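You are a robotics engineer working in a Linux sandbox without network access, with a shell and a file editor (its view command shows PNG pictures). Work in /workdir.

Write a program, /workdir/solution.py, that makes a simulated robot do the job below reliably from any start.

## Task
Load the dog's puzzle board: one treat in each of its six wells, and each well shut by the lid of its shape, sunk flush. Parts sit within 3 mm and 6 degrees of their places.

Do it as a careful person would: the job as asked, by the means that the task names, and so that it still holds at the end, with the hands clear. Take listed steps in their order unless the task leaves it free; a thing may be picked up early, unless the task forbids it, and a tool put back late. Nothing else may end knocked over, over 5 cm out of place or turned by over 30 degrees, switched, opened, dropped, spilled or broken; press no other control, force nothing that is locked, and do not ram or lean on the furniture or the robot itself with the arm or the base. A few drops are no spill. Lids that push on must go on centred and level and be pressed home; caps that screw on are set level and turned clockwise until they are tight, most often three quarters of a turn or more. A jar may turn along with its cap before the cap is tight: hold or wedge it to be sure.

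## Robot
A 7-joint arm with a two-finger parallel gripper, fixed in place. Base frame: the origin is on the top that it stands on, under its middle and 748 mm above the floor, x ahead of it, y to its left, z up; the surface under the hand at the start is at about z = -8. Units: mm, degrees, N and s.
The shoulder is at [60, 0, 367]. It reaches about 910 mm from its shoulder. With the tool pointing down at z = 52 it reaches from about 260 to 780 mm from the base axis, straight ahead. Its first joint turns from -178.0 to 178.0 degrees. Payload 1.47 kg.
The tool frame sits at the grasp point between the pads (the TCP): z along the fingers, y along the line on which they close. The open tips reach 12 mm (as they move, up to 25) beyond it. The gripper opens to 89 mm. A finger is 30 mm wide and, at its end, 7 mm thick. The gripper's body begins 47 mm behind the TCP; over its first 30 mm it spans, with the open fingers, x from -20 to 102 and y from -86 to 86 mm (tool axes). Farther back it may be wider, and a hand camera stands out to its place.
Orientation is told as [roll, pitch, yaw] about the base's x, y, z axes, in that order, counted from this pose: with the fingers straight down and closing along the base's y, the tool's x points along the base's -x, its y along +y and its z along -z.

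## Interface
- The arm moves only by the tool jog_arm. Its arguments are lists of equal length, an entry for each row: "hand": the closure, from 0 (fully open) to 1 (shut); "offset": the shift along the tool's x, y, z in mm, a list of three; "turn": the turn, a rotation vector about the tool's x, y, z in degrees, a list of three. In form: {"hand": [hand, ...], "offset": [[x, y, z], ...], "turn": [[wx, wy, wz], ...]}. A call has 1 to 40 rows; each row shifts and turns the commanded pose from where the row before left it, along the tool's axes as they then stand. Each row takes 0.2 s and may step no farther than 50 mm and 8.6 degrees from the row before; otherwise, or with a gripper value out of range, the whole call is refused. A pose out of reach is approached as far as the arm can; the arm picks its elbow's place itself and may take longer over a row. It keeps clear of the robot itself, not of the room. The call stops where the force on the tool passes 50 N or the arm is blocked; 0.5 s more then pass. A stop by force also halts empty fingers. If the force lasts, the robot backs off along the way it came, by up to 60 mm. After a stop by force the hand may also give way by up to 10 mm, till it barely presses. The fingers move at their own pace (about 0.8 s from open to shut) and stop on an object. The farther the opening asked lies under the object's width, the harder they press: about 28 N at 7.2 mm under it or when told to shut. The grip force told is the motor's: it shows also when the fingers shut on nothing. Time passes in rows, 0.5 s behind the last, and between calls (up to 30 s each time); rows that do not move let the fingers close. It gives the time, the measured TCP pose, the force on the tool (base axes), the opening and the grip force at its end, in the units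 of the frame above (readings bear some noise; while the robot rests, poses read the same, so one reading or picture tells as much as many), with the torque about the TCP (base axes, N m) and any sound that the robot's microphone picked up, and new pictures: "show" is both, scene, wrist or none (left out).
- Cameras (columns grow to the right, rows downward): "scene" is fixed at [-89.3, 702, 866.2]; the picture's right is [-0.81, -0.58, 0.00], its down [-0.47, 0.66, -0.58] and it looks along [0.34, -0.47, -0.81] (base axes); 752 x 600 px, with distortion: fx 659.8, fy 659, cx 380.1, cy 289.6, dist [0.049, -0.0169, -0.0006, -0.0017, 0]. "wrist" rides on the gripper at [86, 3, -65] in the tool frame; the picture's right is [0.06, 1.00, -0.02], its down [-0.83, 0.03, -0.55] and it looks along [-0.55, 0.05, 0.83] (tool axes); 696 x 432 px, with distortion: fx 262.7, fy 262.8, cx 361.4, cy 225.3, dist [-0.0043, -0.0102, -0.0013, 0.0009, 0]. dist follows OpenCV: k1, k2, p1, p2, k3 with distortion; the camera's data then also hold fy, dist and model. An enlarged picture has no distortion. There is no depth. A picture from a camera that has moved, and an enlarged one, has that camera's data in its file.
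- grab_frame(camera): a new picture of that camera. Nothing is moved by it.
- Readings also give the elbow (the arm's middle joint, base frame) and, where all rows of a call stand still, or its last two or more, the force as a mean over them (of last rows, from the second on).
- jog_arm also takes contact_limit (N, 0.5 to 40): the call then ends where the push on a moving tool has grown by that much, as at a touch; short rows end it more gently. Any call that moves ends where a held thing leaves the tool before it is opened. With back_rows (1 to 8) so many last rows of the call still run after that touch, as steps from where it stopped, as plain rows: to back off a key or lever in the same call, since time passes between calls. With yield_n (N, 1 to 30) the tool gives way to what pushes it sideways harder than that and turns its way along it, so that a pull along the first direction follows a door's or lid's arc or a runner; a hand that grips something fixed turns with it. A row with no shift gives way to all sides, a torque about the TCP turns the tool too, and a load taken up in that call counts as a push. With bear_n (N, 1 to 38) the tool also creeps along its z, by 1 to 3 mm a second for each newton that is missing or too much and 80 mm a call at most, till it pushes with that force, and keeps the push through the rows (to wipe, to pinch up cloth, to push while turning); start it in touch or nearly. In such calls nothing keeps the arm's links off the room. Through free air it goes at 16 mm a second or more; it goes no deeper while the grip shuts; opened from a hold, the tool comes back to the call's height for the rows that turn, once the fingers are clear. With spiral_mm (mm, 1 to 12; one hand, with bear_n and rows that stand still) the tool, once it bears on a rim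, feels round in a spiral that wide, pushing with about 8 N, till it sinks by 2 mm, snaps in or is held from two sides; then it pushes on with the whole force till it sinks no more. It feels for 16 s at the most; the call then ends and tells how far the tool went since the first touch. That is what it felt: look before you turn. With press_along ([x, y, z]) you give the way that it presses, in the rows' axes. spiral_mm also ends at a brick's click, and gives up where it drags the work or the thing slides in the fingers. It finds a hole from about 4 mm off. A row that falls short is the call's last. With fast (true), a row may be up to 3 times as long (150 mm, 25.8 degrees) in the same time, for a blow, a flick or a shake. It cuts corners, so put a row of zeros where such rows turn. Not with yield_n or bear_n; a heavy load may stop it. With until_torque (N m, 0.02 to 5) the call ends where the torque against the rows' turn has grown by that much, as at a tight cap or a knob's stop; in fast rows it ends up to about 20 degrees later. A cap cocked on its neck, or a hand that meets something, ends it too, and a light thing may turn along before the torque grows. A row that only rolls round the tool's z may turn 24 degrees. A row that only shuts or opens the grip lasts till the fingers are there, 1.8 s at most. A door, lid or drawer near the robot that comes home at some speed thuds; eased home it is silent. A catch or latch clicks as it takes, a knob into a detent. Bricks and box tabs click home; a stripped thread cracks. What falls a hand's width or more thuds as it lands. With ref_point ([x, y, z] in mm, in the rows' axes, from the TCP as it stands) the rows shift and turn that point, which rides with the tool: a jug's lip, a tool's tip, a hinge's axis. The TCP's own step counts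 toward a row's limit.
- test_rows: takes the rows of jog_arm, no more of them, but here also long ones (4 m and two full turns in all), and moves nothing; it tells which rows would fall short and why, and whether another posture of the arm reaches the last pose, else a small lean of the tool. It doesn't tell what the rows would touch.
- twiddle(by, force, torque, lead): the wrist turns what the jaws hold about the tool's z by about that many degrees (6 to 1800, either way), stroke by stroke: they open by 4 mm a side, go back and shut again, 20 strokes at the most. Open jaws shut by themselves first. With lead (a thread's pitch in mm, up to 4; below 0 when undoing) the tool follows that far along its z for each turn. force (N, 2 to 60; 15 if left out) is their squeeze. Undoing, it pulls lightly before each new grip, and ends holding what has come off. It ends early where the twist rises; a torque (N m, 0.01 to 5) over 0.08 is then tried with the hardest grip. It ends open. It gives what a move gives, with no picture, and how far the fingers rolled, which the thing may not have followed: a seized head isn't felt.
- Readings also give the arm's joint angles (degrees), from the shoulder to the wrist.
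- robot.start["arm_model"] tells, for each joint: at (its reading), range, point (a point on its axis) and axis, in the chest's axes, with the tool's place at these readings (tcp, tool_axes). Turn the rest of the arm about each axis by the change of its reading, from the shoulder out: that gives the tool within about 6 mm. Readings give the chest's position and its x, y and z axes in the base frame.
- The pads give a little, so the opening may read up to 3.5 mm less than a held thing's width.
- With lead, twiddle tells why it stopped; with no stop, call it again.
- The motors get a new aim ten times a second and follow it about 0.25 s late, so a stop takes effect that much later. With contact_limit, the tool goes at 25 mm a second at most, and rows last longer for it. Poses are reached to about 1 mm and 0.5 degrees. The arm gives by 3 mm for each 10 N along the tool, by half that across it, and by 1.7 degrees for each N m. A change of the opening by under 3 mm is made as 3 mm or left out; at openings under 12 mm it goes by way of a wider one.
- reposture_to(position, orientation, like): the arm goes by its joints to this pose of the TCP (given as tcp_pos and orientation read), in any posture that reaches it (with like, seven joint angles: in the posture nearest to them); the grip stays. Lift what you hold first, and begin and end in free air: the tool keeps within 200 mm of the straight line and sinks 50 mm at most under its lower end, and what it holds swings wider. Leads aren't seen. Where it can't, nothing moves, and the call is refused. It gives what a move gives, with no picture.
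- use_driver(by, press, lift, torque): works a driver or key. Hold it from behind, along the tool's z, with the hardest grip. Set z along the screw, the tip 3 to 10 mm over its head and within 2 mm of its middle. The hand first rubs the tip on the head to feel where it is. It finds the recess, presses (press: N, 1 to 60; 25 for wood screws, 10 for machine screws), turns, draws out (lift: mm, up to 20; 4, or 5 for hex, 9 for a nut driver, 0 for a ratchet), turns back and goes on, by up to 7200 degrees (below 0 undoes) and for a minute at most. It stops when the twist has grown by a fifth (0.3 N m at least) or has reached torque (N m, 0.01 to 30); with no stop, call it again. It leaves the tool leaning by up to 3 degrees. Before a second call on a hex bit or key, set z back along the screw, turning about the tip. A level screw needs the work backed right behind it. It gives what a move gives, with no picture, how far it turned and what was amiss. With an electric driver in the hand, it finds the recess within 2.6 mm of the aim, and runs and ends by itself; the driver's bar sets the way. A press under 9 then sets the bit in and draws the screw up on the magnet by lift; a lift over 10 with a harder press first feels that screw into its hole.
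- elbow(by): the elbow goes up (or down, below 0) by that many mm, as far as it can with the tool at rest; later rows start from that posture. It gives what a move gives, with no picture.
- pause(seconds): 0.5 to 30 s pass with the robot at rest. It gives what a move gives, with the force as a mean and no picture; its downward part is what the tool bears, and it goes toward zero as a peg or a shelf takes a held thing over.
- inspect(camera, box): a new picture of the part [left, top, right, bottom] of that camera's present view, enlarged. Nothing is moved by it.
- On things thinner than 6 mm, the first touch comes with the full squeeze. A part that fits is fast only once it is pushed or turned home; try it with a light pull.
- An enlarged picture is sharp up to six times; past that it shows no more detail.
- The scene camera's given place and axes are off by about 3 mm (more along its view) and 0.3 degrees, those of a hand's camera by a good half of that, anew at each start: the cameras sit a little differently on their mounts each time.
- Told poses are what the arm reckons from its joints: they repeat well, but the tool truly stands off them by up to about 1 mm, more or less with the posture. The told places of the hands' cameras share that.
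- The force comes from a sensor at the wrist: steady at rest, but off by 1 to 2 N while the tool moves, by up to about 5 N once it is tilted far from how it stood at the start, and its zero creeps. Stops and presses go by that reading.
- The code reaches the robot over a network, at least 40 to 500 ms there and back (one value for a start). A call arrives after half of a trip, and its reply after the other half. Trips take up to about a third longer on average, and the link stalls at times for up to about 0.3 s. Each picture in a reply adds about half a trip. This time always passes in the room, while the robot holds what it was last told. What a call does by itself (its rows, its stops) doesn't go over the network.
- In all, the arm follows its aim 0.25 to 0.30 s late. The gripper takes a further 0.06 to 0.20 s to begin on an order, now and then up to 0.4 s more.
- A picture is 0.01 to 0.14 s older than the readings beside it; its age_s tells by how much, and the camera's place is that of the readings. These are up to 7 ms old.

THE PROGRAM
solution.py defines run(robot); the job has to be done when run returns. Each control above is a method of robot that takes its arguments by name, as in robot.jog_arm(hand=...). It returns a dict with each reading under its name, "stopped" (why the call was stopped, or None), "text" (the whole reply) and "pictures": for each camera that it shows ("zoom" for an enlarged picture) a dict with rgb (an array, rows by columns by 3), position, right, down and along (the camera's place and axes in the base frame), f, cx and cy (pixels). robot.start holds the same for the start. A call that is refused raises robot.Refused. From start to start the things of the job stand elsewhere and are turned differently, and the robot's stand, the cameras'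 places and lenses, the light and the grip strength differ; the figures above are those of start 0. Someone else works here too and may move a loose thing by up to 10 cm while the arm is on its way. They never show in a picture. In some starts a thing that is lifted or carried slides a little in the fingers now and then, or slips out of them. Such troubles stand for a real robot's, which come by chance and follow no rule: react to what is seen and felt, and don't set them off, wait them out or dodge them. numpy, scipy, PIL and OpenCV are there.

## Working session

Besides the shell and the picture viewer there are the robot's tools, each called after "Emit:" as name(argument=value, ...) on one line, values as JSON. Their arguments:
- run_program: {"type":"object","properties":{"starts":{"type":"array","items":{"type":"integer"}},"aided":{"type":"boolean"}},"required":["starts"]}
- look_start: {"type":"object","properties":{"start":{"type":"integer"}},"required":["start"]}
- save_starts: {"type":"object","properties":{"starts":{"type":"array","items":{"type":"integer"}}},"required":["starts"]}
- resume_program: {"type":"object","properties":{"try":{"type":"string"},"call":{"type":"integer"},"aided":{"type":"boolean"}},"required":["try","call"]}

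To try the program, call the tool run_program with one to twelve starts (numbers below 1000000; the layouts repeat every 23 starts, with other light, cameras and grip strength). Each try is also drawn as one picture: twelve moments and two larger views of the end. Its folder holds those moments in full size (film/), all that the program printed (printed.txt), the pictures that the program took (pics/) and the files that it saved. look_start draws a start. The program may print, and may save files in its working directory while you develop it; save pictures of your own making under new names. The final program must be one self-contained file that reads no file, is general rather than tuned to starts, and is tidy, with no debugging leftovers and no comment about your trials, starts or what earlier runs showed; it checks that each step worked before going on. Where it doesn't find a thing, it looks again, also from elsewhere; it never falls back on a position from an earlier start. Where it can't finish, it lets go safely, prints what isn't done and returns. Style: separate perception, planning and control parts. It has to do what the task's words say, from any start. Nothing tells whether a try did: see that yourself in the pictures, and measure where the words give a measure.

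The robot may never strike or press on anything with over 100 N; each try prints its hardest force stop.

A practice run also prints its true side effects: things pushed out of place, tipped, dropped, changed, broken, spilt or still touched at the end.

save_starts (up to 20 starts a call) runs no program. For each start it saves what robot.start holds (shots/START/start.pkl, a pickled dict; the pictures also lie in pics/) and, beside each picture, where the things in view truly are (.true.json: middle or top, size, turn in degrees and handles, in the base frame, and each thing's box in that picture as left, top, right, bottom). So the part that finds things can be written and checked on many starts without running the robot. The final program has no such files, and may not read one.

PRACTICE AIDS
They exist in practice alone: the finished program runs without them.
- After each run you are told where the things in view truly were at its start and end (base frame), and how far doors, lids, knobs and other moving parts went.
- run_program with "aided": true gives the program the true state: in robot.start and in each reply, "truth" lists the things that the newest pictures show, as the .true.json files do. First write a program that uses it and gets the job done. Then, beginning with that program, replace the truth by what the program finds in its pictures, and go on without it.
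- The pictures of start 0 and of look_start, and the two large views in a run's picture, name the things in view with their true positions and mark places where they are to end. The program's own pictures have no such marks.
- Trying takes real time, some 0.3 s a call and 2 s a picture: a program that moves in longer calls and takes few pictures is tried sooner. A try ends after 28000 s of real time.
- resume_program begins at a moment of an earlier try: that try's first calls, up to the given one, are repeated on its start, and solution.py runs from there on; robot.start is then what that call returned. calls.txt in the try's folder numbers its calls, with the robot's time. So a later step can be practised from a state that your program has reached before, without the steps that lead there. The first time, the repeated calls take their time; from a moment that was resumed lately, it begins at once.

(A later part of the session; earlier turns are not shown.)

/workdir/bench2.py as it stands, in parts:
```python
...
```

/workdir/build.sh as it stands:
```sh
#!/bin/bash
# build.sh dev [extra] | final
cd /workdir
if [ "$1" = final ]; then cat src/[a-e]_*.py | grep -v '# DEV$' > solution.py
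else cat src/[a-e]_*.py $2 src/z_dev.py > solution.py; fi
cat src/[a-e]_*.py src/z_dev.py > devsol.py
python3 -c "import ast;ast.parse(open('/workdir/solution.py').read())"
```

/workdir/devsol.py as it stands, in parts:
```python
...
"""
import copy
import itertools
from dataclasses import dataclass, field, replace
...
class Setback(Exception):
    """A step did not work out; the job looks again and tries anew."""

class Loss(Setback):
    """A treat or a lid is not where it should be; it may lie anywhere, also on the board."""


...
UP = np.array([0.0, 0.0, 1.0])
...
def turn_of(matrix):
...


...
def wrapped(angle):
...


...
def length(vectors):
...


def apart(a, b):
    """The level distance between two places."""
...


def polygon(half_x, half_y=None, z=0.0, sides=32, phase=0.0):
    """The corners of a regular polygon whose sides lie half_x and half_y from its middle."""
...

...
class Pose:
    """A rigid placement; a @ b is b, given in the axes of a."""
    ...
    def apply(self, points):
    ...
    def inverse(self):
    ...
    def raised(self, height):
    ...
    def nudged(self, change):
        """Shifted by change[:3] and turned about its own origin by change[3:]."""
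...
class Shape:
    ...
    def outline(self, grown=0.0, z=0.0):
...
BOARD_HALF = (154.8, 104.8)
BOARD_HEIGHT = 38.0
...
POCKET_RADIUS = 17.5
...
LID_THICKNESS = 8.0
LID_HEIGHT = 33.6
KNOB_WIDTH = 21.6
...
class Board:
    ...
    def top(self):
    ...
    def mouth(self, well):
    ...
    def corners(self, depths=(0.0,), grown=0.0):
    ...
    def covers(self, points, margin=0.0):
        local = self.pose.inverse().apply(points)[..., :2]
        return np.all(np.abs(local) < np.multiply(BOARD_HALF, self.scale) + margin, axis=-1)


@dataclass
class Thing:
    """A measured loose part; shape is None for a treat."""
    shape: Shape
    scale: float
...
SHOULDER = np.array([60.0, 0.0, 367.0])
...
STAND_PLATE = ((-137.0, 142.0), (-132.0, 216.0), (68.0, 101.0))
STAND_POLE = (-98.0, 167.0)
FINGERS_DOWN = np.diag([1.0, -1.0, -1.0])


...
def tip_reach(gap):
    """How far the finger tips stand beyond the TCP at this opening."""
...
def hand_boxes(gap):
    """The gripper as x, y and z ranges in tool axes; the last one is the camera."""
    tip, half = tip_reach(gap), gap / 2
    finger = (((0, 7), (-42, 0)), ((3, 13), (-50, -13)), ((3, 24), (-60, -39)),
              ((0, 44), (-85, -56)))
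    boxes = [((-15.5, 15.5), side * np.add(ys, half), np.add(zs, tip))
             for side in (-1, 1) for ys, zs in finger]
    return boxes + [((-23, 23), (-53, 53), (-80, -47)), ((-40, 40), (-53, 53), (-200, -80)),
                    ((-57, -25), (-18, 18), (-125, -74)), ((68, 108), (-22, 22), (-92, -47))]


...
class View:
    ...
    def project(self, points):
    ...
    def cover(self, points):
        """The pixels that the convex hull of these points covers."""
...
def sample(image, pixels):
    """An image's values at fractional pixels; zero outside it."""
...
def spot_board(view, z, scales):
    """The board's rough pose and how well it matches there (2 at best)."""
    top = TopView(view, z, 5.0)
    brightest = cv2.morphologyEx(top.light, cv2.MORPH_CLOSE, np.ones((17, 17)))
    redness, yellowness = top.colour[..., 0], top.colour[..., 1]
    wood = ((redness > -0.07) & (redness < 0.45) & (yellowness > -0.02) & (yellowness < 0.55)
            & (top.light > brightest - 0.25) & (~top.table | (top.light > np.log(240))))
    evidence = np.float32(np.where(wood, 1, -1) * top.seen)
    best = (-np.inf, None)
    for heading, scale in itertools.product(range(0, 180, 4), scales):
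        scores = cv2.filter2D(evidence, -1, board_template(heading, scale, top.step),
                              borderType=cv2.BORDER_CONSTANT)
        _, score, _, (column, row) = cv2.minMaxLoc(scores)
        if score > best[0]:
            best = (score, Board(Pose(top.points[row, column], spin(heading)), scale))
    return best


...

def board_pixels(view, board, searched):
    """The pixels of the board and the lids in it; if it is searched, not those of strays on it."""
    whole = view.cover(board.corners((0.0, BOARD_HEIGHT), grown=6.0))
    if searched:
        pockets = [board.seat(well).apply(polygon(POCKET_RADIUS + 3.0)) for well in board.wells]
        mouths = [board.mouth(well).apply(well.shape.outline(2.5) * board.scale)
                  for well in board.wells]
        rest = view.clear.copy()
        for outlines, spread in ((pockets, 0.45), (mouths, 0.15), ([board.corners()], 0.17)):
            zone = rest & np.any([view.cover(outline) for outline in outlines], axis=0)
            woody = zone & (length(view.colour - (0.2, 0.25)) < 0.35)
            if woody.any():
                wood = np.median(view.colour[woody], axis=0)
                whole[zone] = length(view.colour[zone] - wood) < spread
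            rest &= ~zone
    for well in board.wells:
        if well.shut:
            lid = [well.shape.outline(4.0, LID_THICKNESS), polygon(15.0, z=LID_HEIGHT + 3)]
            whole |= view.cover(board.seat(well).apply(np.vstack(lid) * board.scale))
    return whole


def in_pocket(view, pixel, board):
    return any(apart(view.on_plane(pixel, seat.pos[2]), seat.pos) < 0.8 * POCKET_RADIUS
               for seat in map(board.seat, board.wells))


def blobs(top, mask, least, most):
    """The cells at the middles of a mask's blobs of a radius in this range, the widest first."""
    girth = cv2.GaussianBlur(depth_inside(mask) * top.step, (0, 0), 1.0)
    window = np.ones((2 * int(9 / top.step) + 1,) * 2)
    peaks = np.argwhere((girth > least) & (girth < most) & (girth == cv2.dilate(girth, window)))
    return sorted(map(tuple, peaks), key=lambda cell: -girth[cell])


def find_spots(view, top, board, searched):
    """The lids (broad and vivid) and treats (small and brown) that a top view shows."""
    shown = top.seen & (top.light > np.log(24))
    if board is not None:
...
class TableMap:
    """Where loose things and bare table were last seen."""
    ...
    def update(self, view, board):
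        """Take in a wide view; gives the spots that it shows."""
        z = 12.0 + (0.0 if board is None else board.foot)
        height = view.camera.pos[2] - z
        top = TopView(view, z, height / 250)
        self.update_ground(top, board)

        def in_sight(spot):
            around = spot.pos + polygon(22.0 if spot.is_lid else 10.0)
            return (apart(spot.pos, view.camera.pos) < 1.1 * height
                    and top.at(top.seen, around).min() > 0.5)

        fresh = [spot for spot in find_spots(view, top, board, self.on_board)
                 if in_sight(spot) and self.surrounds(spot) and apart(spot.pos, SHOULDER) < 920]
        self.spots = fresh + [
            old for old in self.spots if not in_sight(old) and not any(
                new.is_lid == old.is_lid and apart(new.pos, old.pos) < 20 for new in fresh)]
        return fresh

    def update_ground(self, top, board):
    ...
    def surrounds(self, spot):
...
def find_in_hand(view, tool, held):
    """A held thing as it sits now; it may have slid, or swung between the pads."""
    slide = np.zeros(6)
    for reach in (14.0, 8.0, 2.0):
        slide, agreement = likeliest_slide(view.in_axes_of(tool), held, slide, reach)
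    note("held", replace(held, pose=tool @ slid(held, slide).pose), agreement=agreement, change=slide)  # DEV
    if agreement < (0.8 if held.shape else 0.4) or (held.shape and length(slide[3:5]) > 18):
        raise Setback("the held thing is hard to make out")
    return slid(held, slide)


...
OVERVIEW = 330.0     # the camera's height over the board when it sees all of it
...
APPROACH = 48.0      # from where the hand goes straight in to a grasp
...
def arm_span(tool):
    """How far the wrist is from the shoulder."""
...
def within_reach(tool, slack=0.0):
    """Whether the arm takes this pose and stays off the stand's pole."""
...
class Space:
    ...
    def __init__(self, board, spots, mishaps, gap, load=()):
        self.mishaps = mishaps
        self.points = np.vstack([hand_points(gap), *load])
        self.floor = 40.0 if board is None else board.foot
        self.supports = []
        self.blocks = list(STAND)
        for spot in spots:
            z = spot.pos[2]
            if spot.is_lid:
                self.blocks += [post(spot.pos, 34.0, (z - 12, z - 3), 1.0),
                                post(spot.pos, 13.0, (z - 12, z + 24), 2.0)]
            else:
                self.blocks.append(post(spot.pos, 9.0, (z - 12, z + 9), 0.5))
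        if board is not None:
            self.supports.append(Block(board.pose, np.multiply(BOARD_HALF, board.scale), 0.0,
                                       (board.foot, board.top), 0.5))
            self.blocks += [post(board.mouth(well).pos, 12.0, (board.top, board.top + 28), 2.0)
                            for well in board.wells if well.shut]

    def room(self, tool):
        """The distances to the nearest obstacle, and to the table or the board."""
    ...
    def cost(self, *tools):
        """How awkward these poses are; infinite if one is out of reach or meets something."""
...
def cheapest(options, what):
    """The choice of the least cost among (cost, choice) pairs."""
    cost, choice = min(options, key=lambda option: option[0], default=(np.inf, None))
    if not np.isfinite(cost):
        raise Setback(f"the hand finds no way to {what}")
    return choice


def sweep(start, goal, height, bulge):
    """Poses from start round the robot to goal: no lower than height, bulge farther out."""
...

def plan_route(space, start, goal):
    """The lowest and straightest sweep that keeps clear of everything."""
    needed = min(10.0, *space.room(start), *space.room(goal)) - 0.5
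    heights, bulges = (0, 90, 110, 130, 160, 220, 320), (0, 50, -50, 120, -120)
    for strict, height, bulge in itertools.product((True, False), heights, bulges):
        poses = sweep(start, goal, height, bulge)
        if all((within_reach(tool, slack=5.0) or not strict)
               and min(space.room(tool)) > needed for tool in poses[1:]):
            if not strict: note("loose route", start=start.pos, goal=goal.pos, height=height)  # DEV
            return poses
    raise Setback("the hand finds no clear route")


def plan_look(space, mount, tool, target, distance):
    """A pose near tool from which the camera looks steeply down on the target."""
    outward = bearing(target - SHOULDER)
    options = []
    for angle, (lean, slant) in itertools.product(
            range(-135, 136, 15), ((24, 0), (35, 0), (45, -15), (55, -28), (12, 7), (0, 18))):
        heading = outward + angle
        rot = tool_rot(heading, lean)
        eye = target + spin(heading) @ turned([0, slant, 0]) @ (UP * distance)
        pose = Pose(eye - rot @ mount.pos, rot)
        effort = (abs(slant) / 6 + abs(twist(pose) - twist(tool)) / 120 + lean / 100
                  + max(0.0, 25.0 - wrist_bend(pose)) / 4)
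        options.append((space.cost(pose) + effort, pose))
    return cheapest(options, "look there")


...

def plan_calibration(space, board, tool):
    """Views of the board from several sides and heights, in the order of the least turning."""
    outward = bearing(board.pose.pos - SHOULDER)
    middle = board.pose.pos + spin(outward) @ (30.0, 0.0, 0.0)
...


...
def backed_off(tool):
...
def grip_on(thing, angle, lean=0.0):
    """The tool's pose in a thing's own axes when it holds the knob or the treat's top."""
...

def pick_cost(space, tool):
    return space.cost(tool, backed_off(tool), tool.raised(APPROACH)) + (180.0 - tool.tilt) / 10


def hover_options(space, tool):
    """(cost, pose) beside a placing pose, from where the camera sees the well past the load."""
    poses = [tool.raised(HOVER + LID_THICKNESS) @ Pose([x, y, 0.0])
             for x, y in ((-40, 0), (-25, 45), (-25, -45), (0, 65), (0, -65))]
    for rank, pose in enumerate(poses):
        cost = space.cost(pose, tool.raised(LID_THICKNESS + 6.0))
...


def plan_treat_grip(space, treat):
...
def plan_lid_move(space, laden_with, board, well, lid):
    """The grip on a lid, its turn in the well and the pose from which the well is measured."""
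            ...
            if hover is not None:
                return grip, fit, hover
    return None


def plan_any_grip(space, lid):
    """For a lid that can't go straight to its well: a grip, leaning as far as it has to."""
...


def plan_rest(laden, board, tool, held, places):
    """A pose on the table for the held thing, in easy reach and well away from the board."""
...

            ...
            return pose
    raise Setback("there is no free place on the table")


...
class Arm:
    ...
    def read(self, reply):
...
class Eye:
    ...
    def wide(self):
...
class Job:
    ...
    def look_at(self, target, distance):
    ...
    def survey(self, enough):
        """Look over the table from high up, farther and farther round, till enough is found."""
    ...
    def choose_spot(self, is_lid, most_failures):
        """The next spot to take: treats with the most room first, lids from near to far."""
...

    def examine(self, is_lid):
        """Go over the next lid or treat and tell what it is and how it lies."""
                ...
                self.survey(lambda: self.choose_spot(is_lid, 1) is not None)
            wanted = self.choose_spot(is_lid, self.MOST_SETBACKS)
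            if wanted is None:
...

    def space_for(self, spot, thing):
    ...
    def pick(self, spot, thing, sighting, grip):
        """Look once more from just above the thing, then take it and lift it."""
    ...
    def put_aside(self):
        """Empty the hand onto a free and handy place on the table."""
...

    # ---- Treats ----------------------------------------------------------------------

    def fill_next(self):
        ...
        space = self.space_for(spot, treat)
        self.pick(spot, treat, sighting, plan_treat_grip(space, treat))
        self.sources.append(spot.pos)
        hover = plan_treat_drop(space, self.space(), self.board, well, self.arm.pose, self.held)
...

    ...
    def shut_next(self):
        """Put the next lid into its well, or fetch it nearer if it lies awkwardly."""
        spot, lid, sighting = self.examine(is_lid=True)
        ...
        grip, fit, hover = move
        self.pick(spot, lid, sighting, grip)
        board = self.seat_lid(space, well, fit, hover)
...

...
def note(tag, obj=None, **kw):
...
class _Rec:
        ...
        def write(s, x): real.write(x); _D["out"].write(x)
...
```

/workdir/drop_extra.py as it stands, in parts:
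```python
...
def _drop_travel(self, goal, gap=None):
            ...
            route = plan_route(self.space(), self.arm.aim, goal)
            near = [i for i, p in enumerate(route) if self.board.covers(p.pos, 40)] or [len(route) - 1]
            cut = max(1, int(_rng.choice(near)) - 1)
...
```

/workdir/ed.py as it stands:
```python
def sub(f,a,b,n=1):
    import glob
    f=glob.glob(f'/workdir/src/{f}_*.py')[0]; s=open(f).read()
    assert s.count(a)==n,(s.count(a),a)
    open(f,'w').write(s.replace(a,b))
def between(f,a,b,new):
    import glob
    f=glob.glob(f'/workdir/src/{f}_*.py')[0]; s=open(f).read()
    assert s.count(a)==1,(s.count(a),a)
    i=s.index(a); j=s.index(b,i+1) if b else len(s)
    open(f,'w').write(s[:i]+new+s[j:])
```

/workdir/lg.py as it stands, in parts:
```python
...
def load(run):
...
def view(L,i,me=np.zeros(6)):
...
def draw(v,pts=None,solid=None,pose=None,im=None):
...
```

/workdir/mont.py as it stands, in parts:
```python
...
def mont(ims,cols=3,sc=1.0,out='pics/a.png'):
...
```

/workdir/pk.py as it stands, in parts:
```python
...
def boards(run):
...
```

View /workdir/pics/a.png

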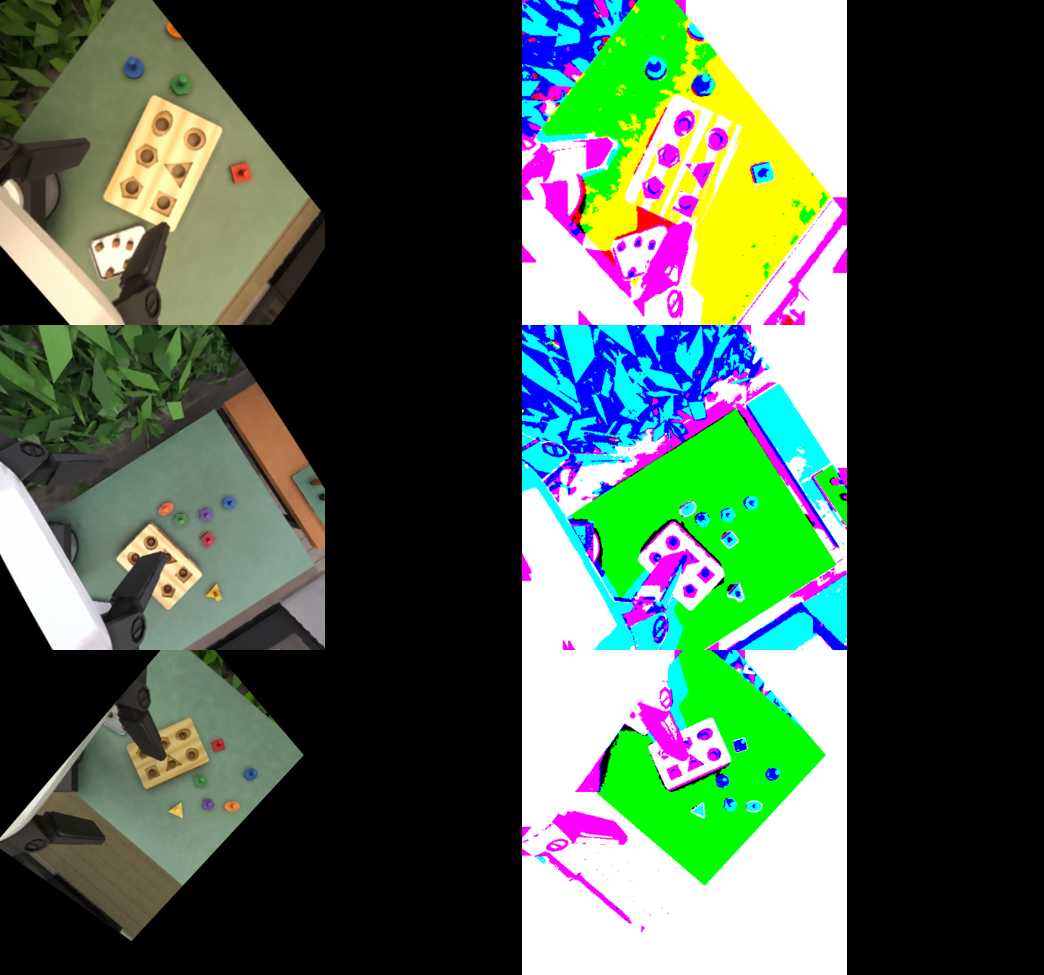

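```bash
cd /workdir && cat > e6.py <<'E'
from ed import *
# models
sub('a','''class Loss(Setback):''','''class NoWay(Setback):
    """No pose or route that would serve is within reach and clear of everything."""


class Loss(Setback):''')
# perception
sub('b','''    wood = ((redness > -0.07) & (redness < 0.45) & (yellowness > -0.02) & (yellowness < 0.55)
            & (top.light > brightest - 0.25) & (~top.table | (top.light > np.log(240))))
''','''    outshines_table = top.light > min(np.log(240), np.median(top.light[top.table]) + 0.35)
    wood = ((redness > -0.07) & (redness < 0.45) & (yellowness > -0.02) & (yellowness < 0.6)
            & (top.light > brightest - 0.25) & (~top.table | outshines_table))
''')
sub('b','(0.8 if held.shape else 0.4)','(0.7 if held.shape else 0.4)')
between('b','def board_pixels(','def in_pocket(','''def board_pixels(view, board, searched):
    """The pixels of the board and the lids in it; if it is searched, not those of strays on it."""
    whole = view.cover(board.corners((0.0, BOARD_HEIGHT), grown=6.0))
    if searched:
        wells = [well for well in board.wells if not well.shut]
        pockets = [board.seat(well).apply(polygon(POCKET_RADIUS + 3.0)) for well in wells]
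        mouths = [board.mouth(well).apply(well.shape.outline(2.5) * board.scale) for well in wells]
        rest = view.clear.copy()
        for outlines, spread in ((pockets, 0.45), (mouths, 0.15), ([board.corners()], 0.17)):
            zone = rest & np.any([view.cover(outline) for outline in outlines], axis=0)
            woody = zone & (length(view.colour - (0.2, 0.25)) < 0.35)
            if woody.any():
                wood = np.median(view.colour[woody], axis=0)
                whole[zone] = length(view.colour[zone] - wood) < spread
            rest &= ~zone
    for well in board.wells:
        if well.shut:
            whole |= shut_lid_pixels(view, board, well, searched)
    return whole


def shut_lid_pixels(view, board, well, searched):
    """The pixels of a well's lid; if the board is searched, only those of its knob's hue."""
    def hue(colour):
        return np.degrees(np.arctan2(colour[..., 1], colour[..., 0]))

    seat = board.seat(well)
    rings = [well.shape.outline(4.0, LID_THICKNESS), polygon(15.0, z=LID_HEIGHT + 3)]
    pixels = view.cover(seat.apply(np.vstack(rings) * board.scale))
    if not searched:
        return pixels
    knob = view.project(seat.apply(polygon(6.0, z=LID_HEIGHT) * board.scale))
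    own = hue(np.median(sample(view.colour, knob), axis=0))
    return ndimage.binary_dilation(pixels & (np.abs(wrapped(hue(view.colour) - own)) < 14),
                                   iterations=2)


''')
sub('b','''        fresh = [spot for spot in find_spots(view, top, board, self.on_board)
                 if in_sight(spot) and self.surrounds(spot) and apart(spot.pos, SHOULDER) < 920]
        self.spots = fresh + [
            old for old in self.spots if not in_sight(old) and not any(
                new.is_lid == old.is_lid and apart(new.pos, old.pos) < 20 for new in fresh)]
        return fresh
''','''        def outdated(old):
            if any(new.is_lid == old.is_lid and apart(new.pos, old.pos) < 20 for new in fresh):
                return True
            return in_sight(old) and not (board and board.hides(old.pos, view.camera.pos))

        fresh = [spot for spot in find_spots(view, top, board, self.on_board)
                 if in_sight(spot) and self.surrounds(spot) and apart(spot.pos, SHOULDER) < 920]
        self.spots = fresh + [old for old in self.spots if not outdated(old)]
        return fresh
''')
sub('a','''        return np.all(np.abs(local) < np.multiply(BOARD_HALF, self.scale) + margin, axis=-1)
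''','''        return np.all(np.abs(local) < np.multiply(BOARD_HALF, self.scale) + margin, axis=-1)

    def hides(self, point, eye):
        """Whether the board stands in the way of a view of something small on the table."""
        share = (self.top - self.foot) / (eye[2] - self.foot)
        return not self.covers(point) and self.covers(point + share * (eye - point), margin=9.0)
''')
sub('a','''STAND_POLE = (-98.0, 167.0)
''','''STAND_POLE = (-98.0, 167.0)
CAMERA_BOX = ((68, 108), (-22, 22), (-92, -47))
''')
sub('a','((-57, -25), (-18, 18), (-125, -74)), ((68, 108), (-22, 22), (-92, -47))]','((-57, -25), (-18, 18), (-125, -74)), CAMERA_BOX]')
# planning
sub('c','''        self.mishaps = mishaps
''','''        self.board, self.mishaps = board, mishaps
''')
sub('c','''np.multiply(BOARD_HALF, board.scale), 0.0,''','''np.multiply(BOARD_HALF, board.scale), 2.5,''')
sub('c','raise Setback(f"the hand finds no way','raise NoWay(f"the hand finds no way')
sub('c','raise Setback("there is no free','raise NoWay("there is no free')
between('c','def plan_route(','def plan_look(','''def plan_route(space, start, goal):
    """The lowest and straightest sweep that keeps clear; if it can, with the arm at ease."""
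    def at_ease(tool):
        return within_reach(tool, slack=5.0) and arm_span(tool) > least_span

    least_span = min(195.0, arm_span(start), arm_span(goal)) - 3.0
    needed = min(10.0, *space.room(start), *space.room(goal)) - 0.5
    demands = (at_ease, lambda tool: within_reach(tool, slack=5.0), lambda tool: True)
    heights, bulges = (0, 90, 110, 130, 160, 220, 320), (0, 50, -50, 120, -120)
    for demand, height, bulge in itertools.product(demands, heights, bulges):
        poses = sweep(start, goal, height, bulge)
        if all(demand(tool) and min(space.room(tool)) > needed for tool in poses[1:]):
            if demand is not at_ease: note("loose route", start=start.pos, goal=goal.pos, height=height, level=demands.index(demand))  # DEV
            return poses
    raise NoWay("the hand finds no clear route")


''')
sub('c','''def plan_calibration(''','''def places_beside(board):
    """A place on the table off each of the board's sides."""
    x, y = np.multiply(BOARD_HALF, board.scale) + 50.0
    return board.pose.raised(board.foot - board.top).apply(
        [(x, 0, 0), (0, y, 0), (-x, 0, 0), (0, -y, 0)])


def plan_calibration(''')
between('c','def pick_cost(','def hover_options(','''def pick_cost(space, tool):
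    """How awkward a grasp is, with the way in and out and the last look before it."""
    eye = backed_off(tool).apply(np.mean(CAMERA_BOX, axis=1))
    hidden = space.board.hides(tool.apply(UP * tip_reach(0.0)), eye)
    return (space.cost(tool, backed_off(tool), tool.raised(APPROACH))
            + (180.0 - tool.tilt) / 10 + 5 * hidden)


''')
sub('c','''                return grip, fit, hover
    return None
''','''                return grip, fit, hover
    raise NoWay("the hand finds no way to bring the lid to its well")
''')
between('c','def plan_any_grip(','def plan_rest(','''def plan_any_grip(space, thing):
    """For a thing that can't go straight to its well: a grip, as far askew as it has to be."""
    if thing.shape:
        options = [(0.0, grip_on(thing, angle, lean)) for angle in range(0, 360, 10)
                   for lean in (-20, -10, 0, 10, 20, 28, 35, 40, 45, 50)]
    else:
        options = [(abs(wrapped(4 * angle)) / 60 + abs(shift) / 6,
                    grip_on(thing, angle, lean) @ Pose([shift, 0.0, 0.0]))
                   for angle in range(0, 360, 10) for shift in range(-12, 13, 4)
                   for lean in (-15, 0, 15, 30)]
    return cheapest([(askew + pick_cost(space, thing.pose @ grip), grip)
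                     for askew, grip in options], "take the thing")


''')
# job
between('e','    def examine(','            wanted = self.choose_spot','''    def search(self, is_lid):
        """Look for a lid or a treat from high up, and then beside the board, till one is found."""
        def found():
            return self.choose_spot(is_lid, 1) is not None

        if not found():
            self.survey(found)
        for place in places_beside(self.board):
            if not found():
                with contextlib.suppress(NoWay):
                    self.look_at(place, OVERVIEW)
                    self.map.update(self.eye.wide(), self.board)
                    note("map", self.map)  # DEV

    def examine(self, is_lid):
        """Go over the next lid or treat and tell what it is and how it lies."""
        for _ in range(8):
            self.search(is_lid)
''')
sub('a','import copy\n','import contextlib\nimport copy\n')
sub('e','''    # ---- Treats ------''','''    def fetch(self, spot, thing, sighting):
        """Move a thing that lies awkwardly to a handy place."""
        self.pick(spot, thing, sighting, plan_any_grip(self.space_for(spot, thing), thing))
        self.put_aside()

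    # ---- Treats ------''')
sub('e','''        self.pick(spot, treat, sighting, plan_treat_grip(space, treat))
''','''        try:
            grip = plan_treat_grip(space, treat)
        except NoWay:
            self.fetch(spot, treat, sighting)
            return
        self.pick(spot, treat, sighting, grip)
''')
between('e','        """Put the next lid into its well, or','        self.pick(spot, lid, sighting, grip)','''        """Put the next lid into its well."""
        def laden_with(grip):
            return self.space(KNOB_WIDTH, replace(lid, pose=grip.inverse()))

        spot, lid, sighting = self.examine(is_lid=True)
        well = next(well for well in self.board.wells if well.shape == lid.shape)
        space = self.space_for(spot, lid)
        try:
            grip, fit, hover = plan_lid_move(space, laden_with, self.board, well, lid)
        except NoWay:
            self.fetch(spot, lid, sighting)
            return
''')
E
python3 e6.py && ./build.sh dev && cat > v4.py <<'E'
from pk import *
ims=[]
for run,i0 in (('16_27',339),('16_24',412),('16_27',343),('16_24',421)):
    L=load(run)
    i=i0
    while L[i][0]!='grab_frame': i+=1
    _,_,_,B,me=[b for b in boards(run) if b[0]<=i][-1]
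    v=view(L,i,me); T=L[i][2]['truth']
    for w in B.wells: w.shut=any('lid' in t['name'] and apart(t['centre'],B.mouth(w).pos)<8 for t in T)
    m=TableMap(); m.on_board=True; f=m.update(v,B)
    print(run,i,[(s.is_lid,s.pos.round()) for s in f],[(t['name'],t['centre']) for t in T if 'lid' in t['name'] and t['centre'][2]>B.top+12])
    im=np.uint8(v.rgb); im[board_pixels(v,B,True)]//=3; ims.append(draw(v,[v.project(s.pos) for s in f],im=im))
mont(ims,2,1.0)
E
python3 v4.py
```

```text
16_27 339 [(True, array([534.,  60.,  38.])), (True, array([521.,   7.,  38.]))] [('oval lid', [534.0, 67.0, 43.0])]
16_24 412 [(True, array([408., -59.,  46.])), (True, array([ 505., -102.,   46.]))] [('pentagonal lid', [511.0, -107.0, 53.0])]
16_27 344 [(True, array([540.,  51.,  38.]))] [('oval lid', [534.0, 67.0, 43.0])]
16_24 421 [] [('pentagonal lid', [511.0, -107.0, 53.0])]
```

View /workdir/pics/a.png

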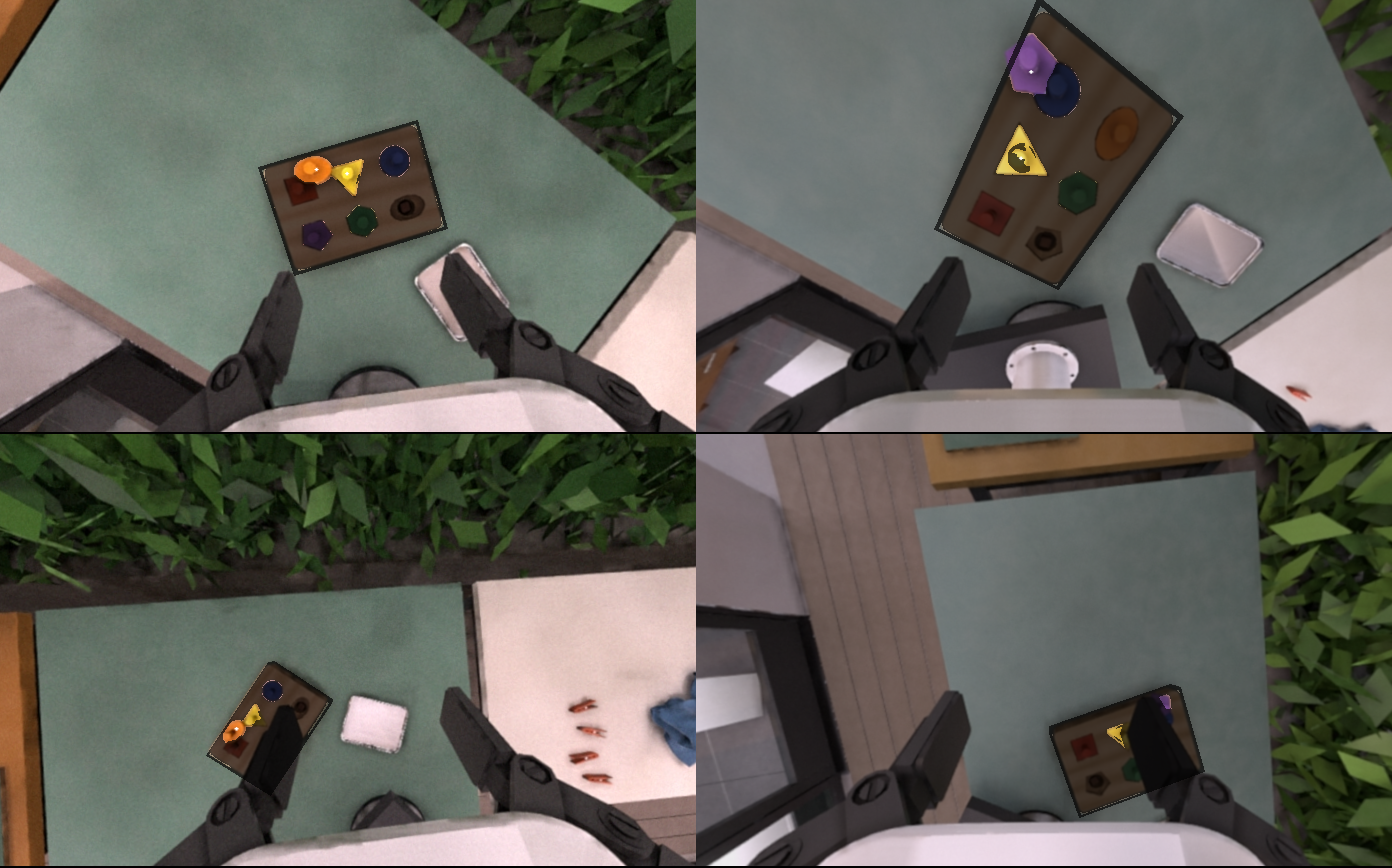

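```bash
cd /workdir && sed -i 's/                                   iterations=2)/                                   iterations=3)/' src/b_perception.py && ./build.sh dev && time python3 bench2.py 15_258 15_29 15_30 15_34 15_26 15_23 15_49 15_55 16_27 16_24 16_33 14_120 | head -40
```

```text
real	1m14.786s
user	1m41.754s
sys	0m2.426s
```

```bash
cd /workdir && python3 - <<'E'
s=open('drop_extra.py').read()
s=s.replace("""            near = [i for""","""            rows = [self.arm.aim]
            for g in route:
                a = rows[-1]; sh, tu = g.pos - a.pos, turn_of(g.rot @ a.rot.T); n = int(max(length(sh) / 45, length(tu) / 8.4)) + 1
                rows += [a.nudged(np.r_[sh, tu] * (i + 1) / n) for i in range(n)]
            route = rows[1:]
            near = [i for""")
open('drop_extra.py','w').write(s)
E
./build.sh dev drop_extra.py
```

```text
(no output)
```

Emit:
run_program(starts=[24,25,27,31,52], aided=true)

```text
start 24: the program ran to its end; ended at 888 s after 457 calls; force stops 0; side effects: none; picture: runs/017_start24/film.png
truly, at the start (base frame, mm): dog puzzle board middle [371.0, -93.0, 15.0], turned 135.0 degrees; dog treat middle [147.0, -305.0, 7.0], turned -134.0 degrees; round lid middle [633.0, -90.0, 13.0], turned -63.0 degrees; dog treat middle [156.0, -345.0, 7.0], turned 73.0 degrees; triangular lid middle [536.0, 170.0, 13.0], turned -35.0 degrees; dog treat middle [94.0, -408.0, 7.0], turned -162.0 degrees; square lid middle [539.0, 13.0, 13.0], turned 48.0 degrees; dog treat middle [220.0, -354.0, 7.0], turned -145.0 degrees; oval lid middle [611.0, 58.0, 13.0], turned 63.0 degrees; dog treat middle [188.0, -368.0, 7.0], turned 135.0 degrees; hexagonal lid middle [848.0, 37.0, 13.0], turned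 -78.0 degrees; dog treat middle [141.0, -400.0, 7.0], turned 138.0 degrees; pentagonal lid middle [717.0, -223.0, 13.0], turned 135.0 degrees
truly, at the end (base frame, mm): dog puzzle board middle [371.0, -93.0, 15.0], turned 135.0 degrees; round lid middle [480.0, -130.0, 45.0], turned -59.0 degrees; triangular lid middle [419.0, -61.0, 45.0], turned -105.0 degrees; square lid middle [336.0, 15.0, 45.0], turned 45.0 degrees; oval lid middle [408.0, -202.0, 45.0], turned -45.0 degrees; hexagonal lid middle [336.0, -130.0, 45.0], turned -104.0 degrees; pentagonal lid middle [265.0, -60.0, 45.0], turned -153.0 degrees; treat tray middle [156.0, -368.0, 0.0], turned -129.0 degrees
Setback: the fingers are empty.
Setback: the fingers are empty.
Setback: the fingers are empty.
Setback: the thing no longer lies as it was seen.
Setback: the fingers are empty.
Setback: the fingers are empty.
Setback: the fingers are empty.
Setback: the fingers are empty.
Done: each of the six wells holds a treat and is shut by its lid.
cpu 101s

start 25: the program ran to its end; ended at 2022 s after 1063 calls; force stops 0; side effects: none; picture: runs/017_start25/film.png
truly, at the start (base frame, mm): dog puzzle board middle [409.0, 26.0, 14.0], turned 47.0 degrees; dog treat middle [317.0, 358.0, 8.0], turned 163.0 degrees; round lid middle [801.0, -199.0, 12.0], turned 157.0 degrees; dog treat middle [227.0, 344.0, 8.0], turned 154.0 degrees; triangular lid middle [737.0, 195.0, 12.0], turned -169.0 degrees; dog treat middle [182.0, 314.0, 8.0], turned -108.0 degrees; square lid middle [703.0, -33.0, 12.0], turned -129.0 degrees; dog treat middle [337.0, 300.0, 8.0], turned 134.0 degrees; oval lid middle [514.0, -173.0, 12.0], turned 143.0 degrees; dog treat middle [235.0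, 289.0, 8.0], turned -121.0 degrees; hexagonal lid middle [582.0, -123.0, 12.0], turned -155.0 degrees; dog treat middle [198.0, 274.0, 8.0], turned 96.0 degrees; pentagonal lid middle [692.0, -147.0, 12.0], turned 125.0 degrees; treat tray middle [252.0, 309.0, 1.0], turned -170.0 degrees
truly, at the end (base frame, mm): dog puzzle board middle [409.0, 26.0, 14.0], turned 47.0 degrees; round lid middle [380.0, -78.0, 43.0], turned 38.0 degrees; triangular lid middle [534.0, 33.0, 57.0], turned 175.0 degrees; square lid middle [510.0, 65.0, 43.0], turned -132.0 degrees; oval lid middle [307.0, -12.0, 43.0], turned -132.0 degrees; dog treat middle [445.0, -6.0, 11.0], turned -180.0 degrees; hexagonal lid middle [374.0, 59.0, 43.0], turned -133.0 degrees; pentagonal lid middle [440.0, 127.0, 43.0], turned -169.0 degrees
Setback: the fingers are empty.
Setback: the fingers are empty.
Setback: the fingers are empty.
Setback: the fingers are empty.
Setback: the fingers are empty.
Setback: the fingers are empty.
Setback: no lid is to be seen.
Setback: no lid is to be seen.
Setback: no lid is to be seen.
Setback: no lid is to be seen.
Setback: no lid is to be seen.
Setback: no lid is to be seen.
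Setback: no lid is to be seen.
Setback: no lid is to be seen.
Setback: no lid is to be seen.
Setback: no lid is to be seen.
Setback: no lid is to be seen.
Setback: no lid is to be seen.
Setback: no lid is to be seen.
Setback: no lid is to be seen.
Setback: no lid is to be seen.
Setback: no lid is to be seen.
Setback: no lid is to be seen.
Setback: no lid is to be seen.
Setback: no lid is to be seen.
Not done: the triangular well lacks its lid.
Not done: the last look over the board.
cpu 148s

start 27: the program ran to its end; ended at 976 s after 458 calls; force stops 0; side effects: none; picture: runs/017_start27/film.png
truly, at the start (base frame, mm): dog puzzle board middle [476.0, -3.0, 10.0], turned 101.0 degrees; dog treat middle [266.0, -148.0, 4.0], turned 172.0 degrees; round lid middle [735.0, 179.0, 8.0], turned -96.0 degrees; dog treat middle [233.0, -166.0, 4.0], turned -63.0 degrees; triangular lid middle [395.0, 343.0, 8.0], turned 59.0 degrees; dog treat middle [199.0, -220.0, 4.0], turned 68.0 degrees; square lid middle [565.0, 252.0, 8.0], turned 23.0 degrees; dog treat middle [294.0, -212.0, 4.0], turned -114.0 degrees; oval lid middle [771.0, 318.0, 8.0], turned -117.0 degrees; dog treat middle [273.0, -249.0, 4.0], turned 39.0 degrees; hexagonal lid middle [606.0, 338.0, 8.0], turned 142.0 degrees; dog treat middle [225.0, -246.0, 4.0], turned 127.0 degrees; pentagonal lid middle [659.0, 211.0, 8.0], turned -158.0 degrees; treat tray middle [258.0, -205.0, -2.0], turned -150.0 degrees
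truly, at the end (base frame, mm): dog puzzle board middle [477.0, -3.0, 10.0], turned 101.0 degrees; round lid middle [538.0, -82.0, 36.0], turned -155.0 degrees; triangular lid middle [524.0, 14.0, 36.0], turned -19.0 degrees; square lid middle [504.0, 93.0, 36.0], turned 12.0 degrees; oval lid middle [451.0, -99.0, 36.0], turned -78.0 degrees; hexagonal lid middle [433.0, -11.0, 36.0], turned 101.0 degrees; pentagonal lid middle [419.0, 74.0, 36.0], turned -115.0 degrees; treat tray middle [258.0, -205.0, -2.0], turned -150.0 degrees
Setback: the fingers are empty.
Setback: the fingers are empty.
Setback: the fingers are empty.
Setback: the hand finds no way to take the thing.
Setback: the hand finds no way to take the thing.
Setback: the fingers are empty.
Setback: the fingers are empty.
Setback: the fingers are empty.
Setback: the fingers are empty.
Done: each of the six wells holds a treat and is shut by its lid.
cpu 90s

start 31: the program ran to its end; ended at 896 s after 430 calls; force stops 0; side effects: none; picture: runs/017_start31/film.png
truly, at the start (base frame, mm): dog puzzle board middle [155.0, 348.0, 18.0], turned -54.0 degrees; dog treat middle [318.0, 170.0, 11.0], turned 101.0 degrees; round lid middle [-118.0, 581.0, 16.0], turned 106.0 degrees; dog treat middle [357.0, 96.0, 11.0], turned 119.0 degrees; triangular lid middle [279.0, 731.0, 16.0], turned -17.0 degrees; dog treat middle [395.0, 60.0, 11.0], turned -4.0 degrees; square lid middle [43.0, 546.0, 16.0], turned 3.0 degrees; dog treat middle [385.0, 164.0, 11.0], turned 133.0 degrees; oval lid middle [-110.0, 464.0, 16.0], turned 66.0 degrees; dog treat middle [425.0, 116.0, 11.0], turned 81.0 degrees; hexagonal lid middle [-140.0, 284.0, 16.0], turned 64.0 degrees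; dog treat middle [430.0, 71.0, 11.0], turned 78.0 degrees; pentagonal lid middle [107.0, 648.0, 16.0], turned -119.0 degrees
truly, at the end (base frame, mm): dog puzzle board middle [155.0, 348.0, 18.0], turned -54.0 degrees; round lid middle [53.0, 400.0, 47.0], turned 114.0 degrees; triangular lid middle [115.0, 307.0, 47.0], turned -173.0 degrees; square lid middle [175.0, 235.0, 47.0], turned -54.0 degrees; oval lid middle [135.0, 460.0, 47.0], turned 126.0 degrees; hexagonal lid middle [196.0, 379.0, 47.0], turned 7.0 degrees; pentagonal lid middle [259.0, 295.0, 47.0], turned -125.0 degrees; treat tray middle [387.0, 121.0, 4.0], turned -70.0 degrees
Setback: the fingers are empty.
Setback: the fingers are empty.
Setback: the fingers are empty.
Setback: the fingers are empty.
Setback: the fingers are empty.
Setback: the fingers are empty.
Setback: the fingers are empty.
Done: each of the six wells holds a treat and is shut by its lid.
cpu 50s

start 52: the program ran to its end; ended at 1713 s after 1029 calls; force stops 0; side effects: none; picture: runs/017_start52/film.png
truly, at the start (base frame, mm): dog puzzle board middle [433.0, -85.0, 19.0], turned 116.0 degrees; dog treat middle [366.0, 196.0, 11.0], turned 17.0 degrees; round lid middle [344.0, -376.0, 16.0], turned 27.0 degrees; dog treat middle [325.0, 220.0, 11.0], turned -77.0 degrees; triangular lid middle [617.0, -382.0, 16.0], turned 72.0 degrees; dog treat middle [273.0, 244.0, 11.0], turned 132.0 degrees; square lid middle [672.0, -58.0, 16.0], turned -14.0 degrees; dog treat middle [334.0, 162.0, 11.0], turned -77.0 degrees; oval lid middle [481.0, -495.0, 16.0], turned 10.0 degrees; dog treat middle [293.0, 154.0, 11.0], turned 90.0 degrees; hexagonal lid middle [490.0, -326.0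, 16.0], turned 145.0 degrees; dog treat middle [242.0, 167.0, 11.0], turned -115.0 degrees; pentagonal lid middle [775.0, -329.0, 16.0], turned -122.0 degrees; treat tray middle [309.0, 187.0, 4.0], turned 161.0 degrees
truly, at the end (base frame, mm): dog puzzle board middle [433.0, -85.0, 19.0], turned 116.0 degrees; round lid middle [438.0, -286.0, 33.0], turned 30.0 degrees; triangular lid middle [469.0, -69.0, 48.0], turned 116.0 degrees; square lid middle [435.0, 27.0, 48.0], turned 26.0 degrees; oval lid middle [431.0, -197.0, 48.0], turned -65.0 degrees; hexagonal lid middle [388.0, -107.0, 48.0], turned 176.0 degrees; dog treat middle [527.0, -153.0, 15.0], turned 158.0 degrees; pentagonal lid middle [348.0, -17.0, 48.0], turned -100.0 degrees; treat tray middle [309.0, 187.0, 4.0], turned 161.0 degrees
Setback: the fingers are empty.
Setback: the fingers are empty.
Setback: the fingers are empty.
Setback: the fingers are empty.
Setback: the fingers are empty.
Setback: the fingers are empty.
Setback: the fingers are empty.
Setback: no lid is to be seen.
Setback: no lid is to be seen.
Setback: no lid is to be seen.
Setback: no lid is to be seen.
Setback: no lid is to be seen.
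Setback: no lid is to be seen.
Setback: no lid is to be seen.
Setback: no lid is to be seen.
Setback: no lid is to be seen.
Setback: no lid is to be seen.
Setback: no lid is to be seen.
Setback: no lid is to be seen.
Setback: no lid is to be seen.
Setback: no lid is to be seen.
Setback: no lid is to be seen.
Setback: no lid is to be seen.
Setback: no lid is to be seen.
Setback: no lid is to be seen.
Not done: the round well lacks its lid.
Not done: the last look over the board.
cpu 147s
```

```bash
cd /workdir && for s in 25 52; do grep -n -A12 DROPPED runs/017_start$s/notes.txt | tail -13 | cut -c1-170; done; grep -B8 -A14 'no way to take' runs/017_start27/notes.txt | cut -c1-200 | grep -v 'pocket\|spot_board'
```

```text
204:[314 t=589] DROPPED round local=[ -39. -137.  -22.] tilt=0
205-[315 t=590] hold excess=-9.45
206-Setback: the fingers are empty.
207-[318 t=595] spot_board [409.46  28.53  34.  ] h=48.00 k=1.0162 score=1.83
208-[319 t=595] find_board [409.43  26.12  34.  ] h=47.42 k=1.0140 agreement=0.96 wells=
209-[319 t=595] map L[(539,51),(489,-100)] T[]
210-[319 t=595] pocket well=round contrast=0.94
211-[319 t=595] pocket well=oval contrast=0.33 covered=True
212-[319 t=595] pocket well=triangular contrast=0.97
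213-[319 t=595] pocket well=hexagonal contrast=0.33 covered=True
214-[319 t=595] pocket well=square contrast=0.33 covered=True
215-[319 t=595] pocket well=pentagonal contrast=0.33 covered=True
216-[323 t=607] map L[(486,-99),(495,54)] T[]
231:[342 t=565] DROPPED oval local=[-134.   39.   17.] tilt=0
232-[343 t=566] hold excess=-9.85
233-Setback: the fingers are empty.
234-[346 t=570] spot_board [434.76 -84.09  38.8 ] h=116.00 k=1.0487 score=1.72
235-[347 t=570] find_board [433.32 -84.69  38.8 ] h=115.50 k=1.0476 agreement=0.90 wells=
236-[347 t=570] map L[(466,-217),(768,-328)] T[]
237-[347 t=570] pocket well=round contrast=0.73
238-[347 t=570] pocket well=oval contrast=0.33 covered=True
239-[347 t=570] pocket well=triangular contrast=0.33 covered=True
240-[347 t=570] pocket well=hexagonal contrast=0.33 covered=True
241-[347 t=570] pocket well=square contrast=0.33 covered=True
242-[347 t=570] pocket well=pentagonal contrast=0.82
243-[349 t=573] map L[(453,-227),(768,-328)] T[]
[98 t=209] held dog treat [481.89  15.98  69.93] h=75.0 tilt=7.3 agreement=1.00 change=[-0.77  0.06  1.82 -0.32  1.46  0.42]
[99 t=209] sight_well agreement=0.98 change=[-0.59  0.84  0.08]
[101 t=216] drop err=[ 0.04 -1.5  -0.02] lean=0.00
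[104 t=218] sight_well agreement=1.00 change=[-0.53  0.94  0.48]
[106 t=223] map L[(731,173),(564,246),(605,327),(407,333),(655,208),(766,315)] T[(196,-220),(377,-108),(224,-246),(386,-132)]
[107 t=223] recognise dog treat [ 377.98 -108.55   -7.45] h=43.6 tilt=0.0 agreement=0.75 misfit=0.47 next=0
Setback: the hand finds no way to take the thing.
[111 t=235] find_board [476.6   -3.12  27.5 ] h=100.65 k=0.9334 agreement=0.98 wells=
[111 t=235] map L[(731,172),(565,244),(605,326),(655,208),(407,333),(766,315)] T[(198,-219),(222,-246),(374,-107),(386,-132)]
[113 t=242] elbow before=[135.56 114.91  59.16] after=[39.05 32.24  4.17] joints=[58.4, -11.9, -98.5, 158.9, 40.5, 18.4, -117.5]
[114 t=242] map L[(731,172),(565,244),(605,326),(655,208),(407,333),(766,315)] T[(196,-218),(378,-107),(221,-246),(386,-130)]
[115 t=242] recognise dog treat [ 389.06 -131.69   -5.2 ] h=36.0 tilt=0.0 agreement=1.00 misfit=0.07 next=0
Setback: the hand finds no way to take the thing.
[121 t=259] find_board [475.79  -2.15  27.5 ] h=100.64 k=0.9322 agreement=0.99 wells=
[121 t=259] map L[(730,174),(565,246),(603,329),(407,335),(654,209),(766,315)] T[(375,-107),(196,-218),(221,-246),(386,-130)]
[123 t=267] elbow before=[146.65 -25.87  39.55] after=[ 52.43 -12.97   3.5 ] joints=[-0.3, -12.0, -89.5, 164.4, 42.0, 33.2, -144.5]
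[124 t=267] map L[(730,174),(565,246),(603,329),(407,335),(654,209),(766,315)] T[(225,-245),(198,-219),(370,-113),(377,-135)]
[125 t=267] recognise dog treat [ 198.76 -219.92   -1.9 ] h=-22.4 tilt=0.0 agreement=1.00 misfit=0.08 next=0
[127 t=272] pin dog treat [ 198.94 -219.72   -2.88] h=-22.2 tilt=0.0 agreement=0.95
[133 t=286] elbow before=[-10.07 130.39  28.7 ] after=[-5.98 42.41  2.88] joints=[133.1, -9.4, -129.5, 156.4, -23.0, 19.1, -19.7]
```

```bash
cd /workdir && cat > v5.py <<'E'
from pk import *
ims=[]
for run in ('17_25','17_52'):
    L=load(run); bs=boards(run)
    for i,tag,s,B,me in [b for b in bs if b[1]=='map'][-6:]:
        while L[i][0]!='grab_frame': i-=1
        v=view(L,i,me); T=L[i][2]['truth']
        for w in B.wells: w.shut=any(t['name'].startswith(w.shape.name) and apart(t['centre'],B.mouth(w).pos)<15 for t in T)
        m=TableMap(); m.on_board=True; f=m.update(v,B)
        print(run,i,[(s.is_lid,s.pos.round()) for s in f],[(t['name'],t['centre'],t['tilt']) for t in T if t['name'].startswith('tri' if run=='17_25' else 'round')])
        im=np.uint8(v.rgb); im[board_pixels(v,B,True)]//=2; ims.append(draw(v,[v.project(s.pos) for s in f],im=im))
mont(ims,3,0.8)
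E
python3 v5.py
```

```text
17_25 1052 [] [('triangular lid', [534.0, 33.0, 57.0], 42)]
17_25 1054 [] [('triangular lid', [534.0, 33.0, 57.0], 42)]
17_25 1056 [(True, array([532.,  42.,  44.])), (True, array([512.,  82.,  44.]))] [('triangular lid', [534.0, 33.0, 57.0], 42)]
17_25 1058 [] [('triangular lid', [534.0, 33.0, 57.0], 42)]
17_25 1060 [] [('triangular lid', [534.0, 33.0, 57.0], 42)]
17_25 1062 [] [('triangular lid', [534.0, 33.0, 57.0], 42)]
17_52 1015 [] [('round lid', [438.0, -286.0, 33.0], 66)]
17_52 1018 [] [('round lid', [438.0, -286.0, 33.0], 66)]
17_52 1021 [] [('round lid', [438.0, -286.0, 33.0], 66)]
17_52 1024 [] [('round lid', [438.0, -286.0, 33.0], 66)]
17_52 1026 [] [('round lid', [438.0, -286.0, 33.0], 66)]
17_52 1028 [(False, array([ 439., -243.,   49.]))] [('round lid', [438.0, -286.0, 33.0], 66)]
```

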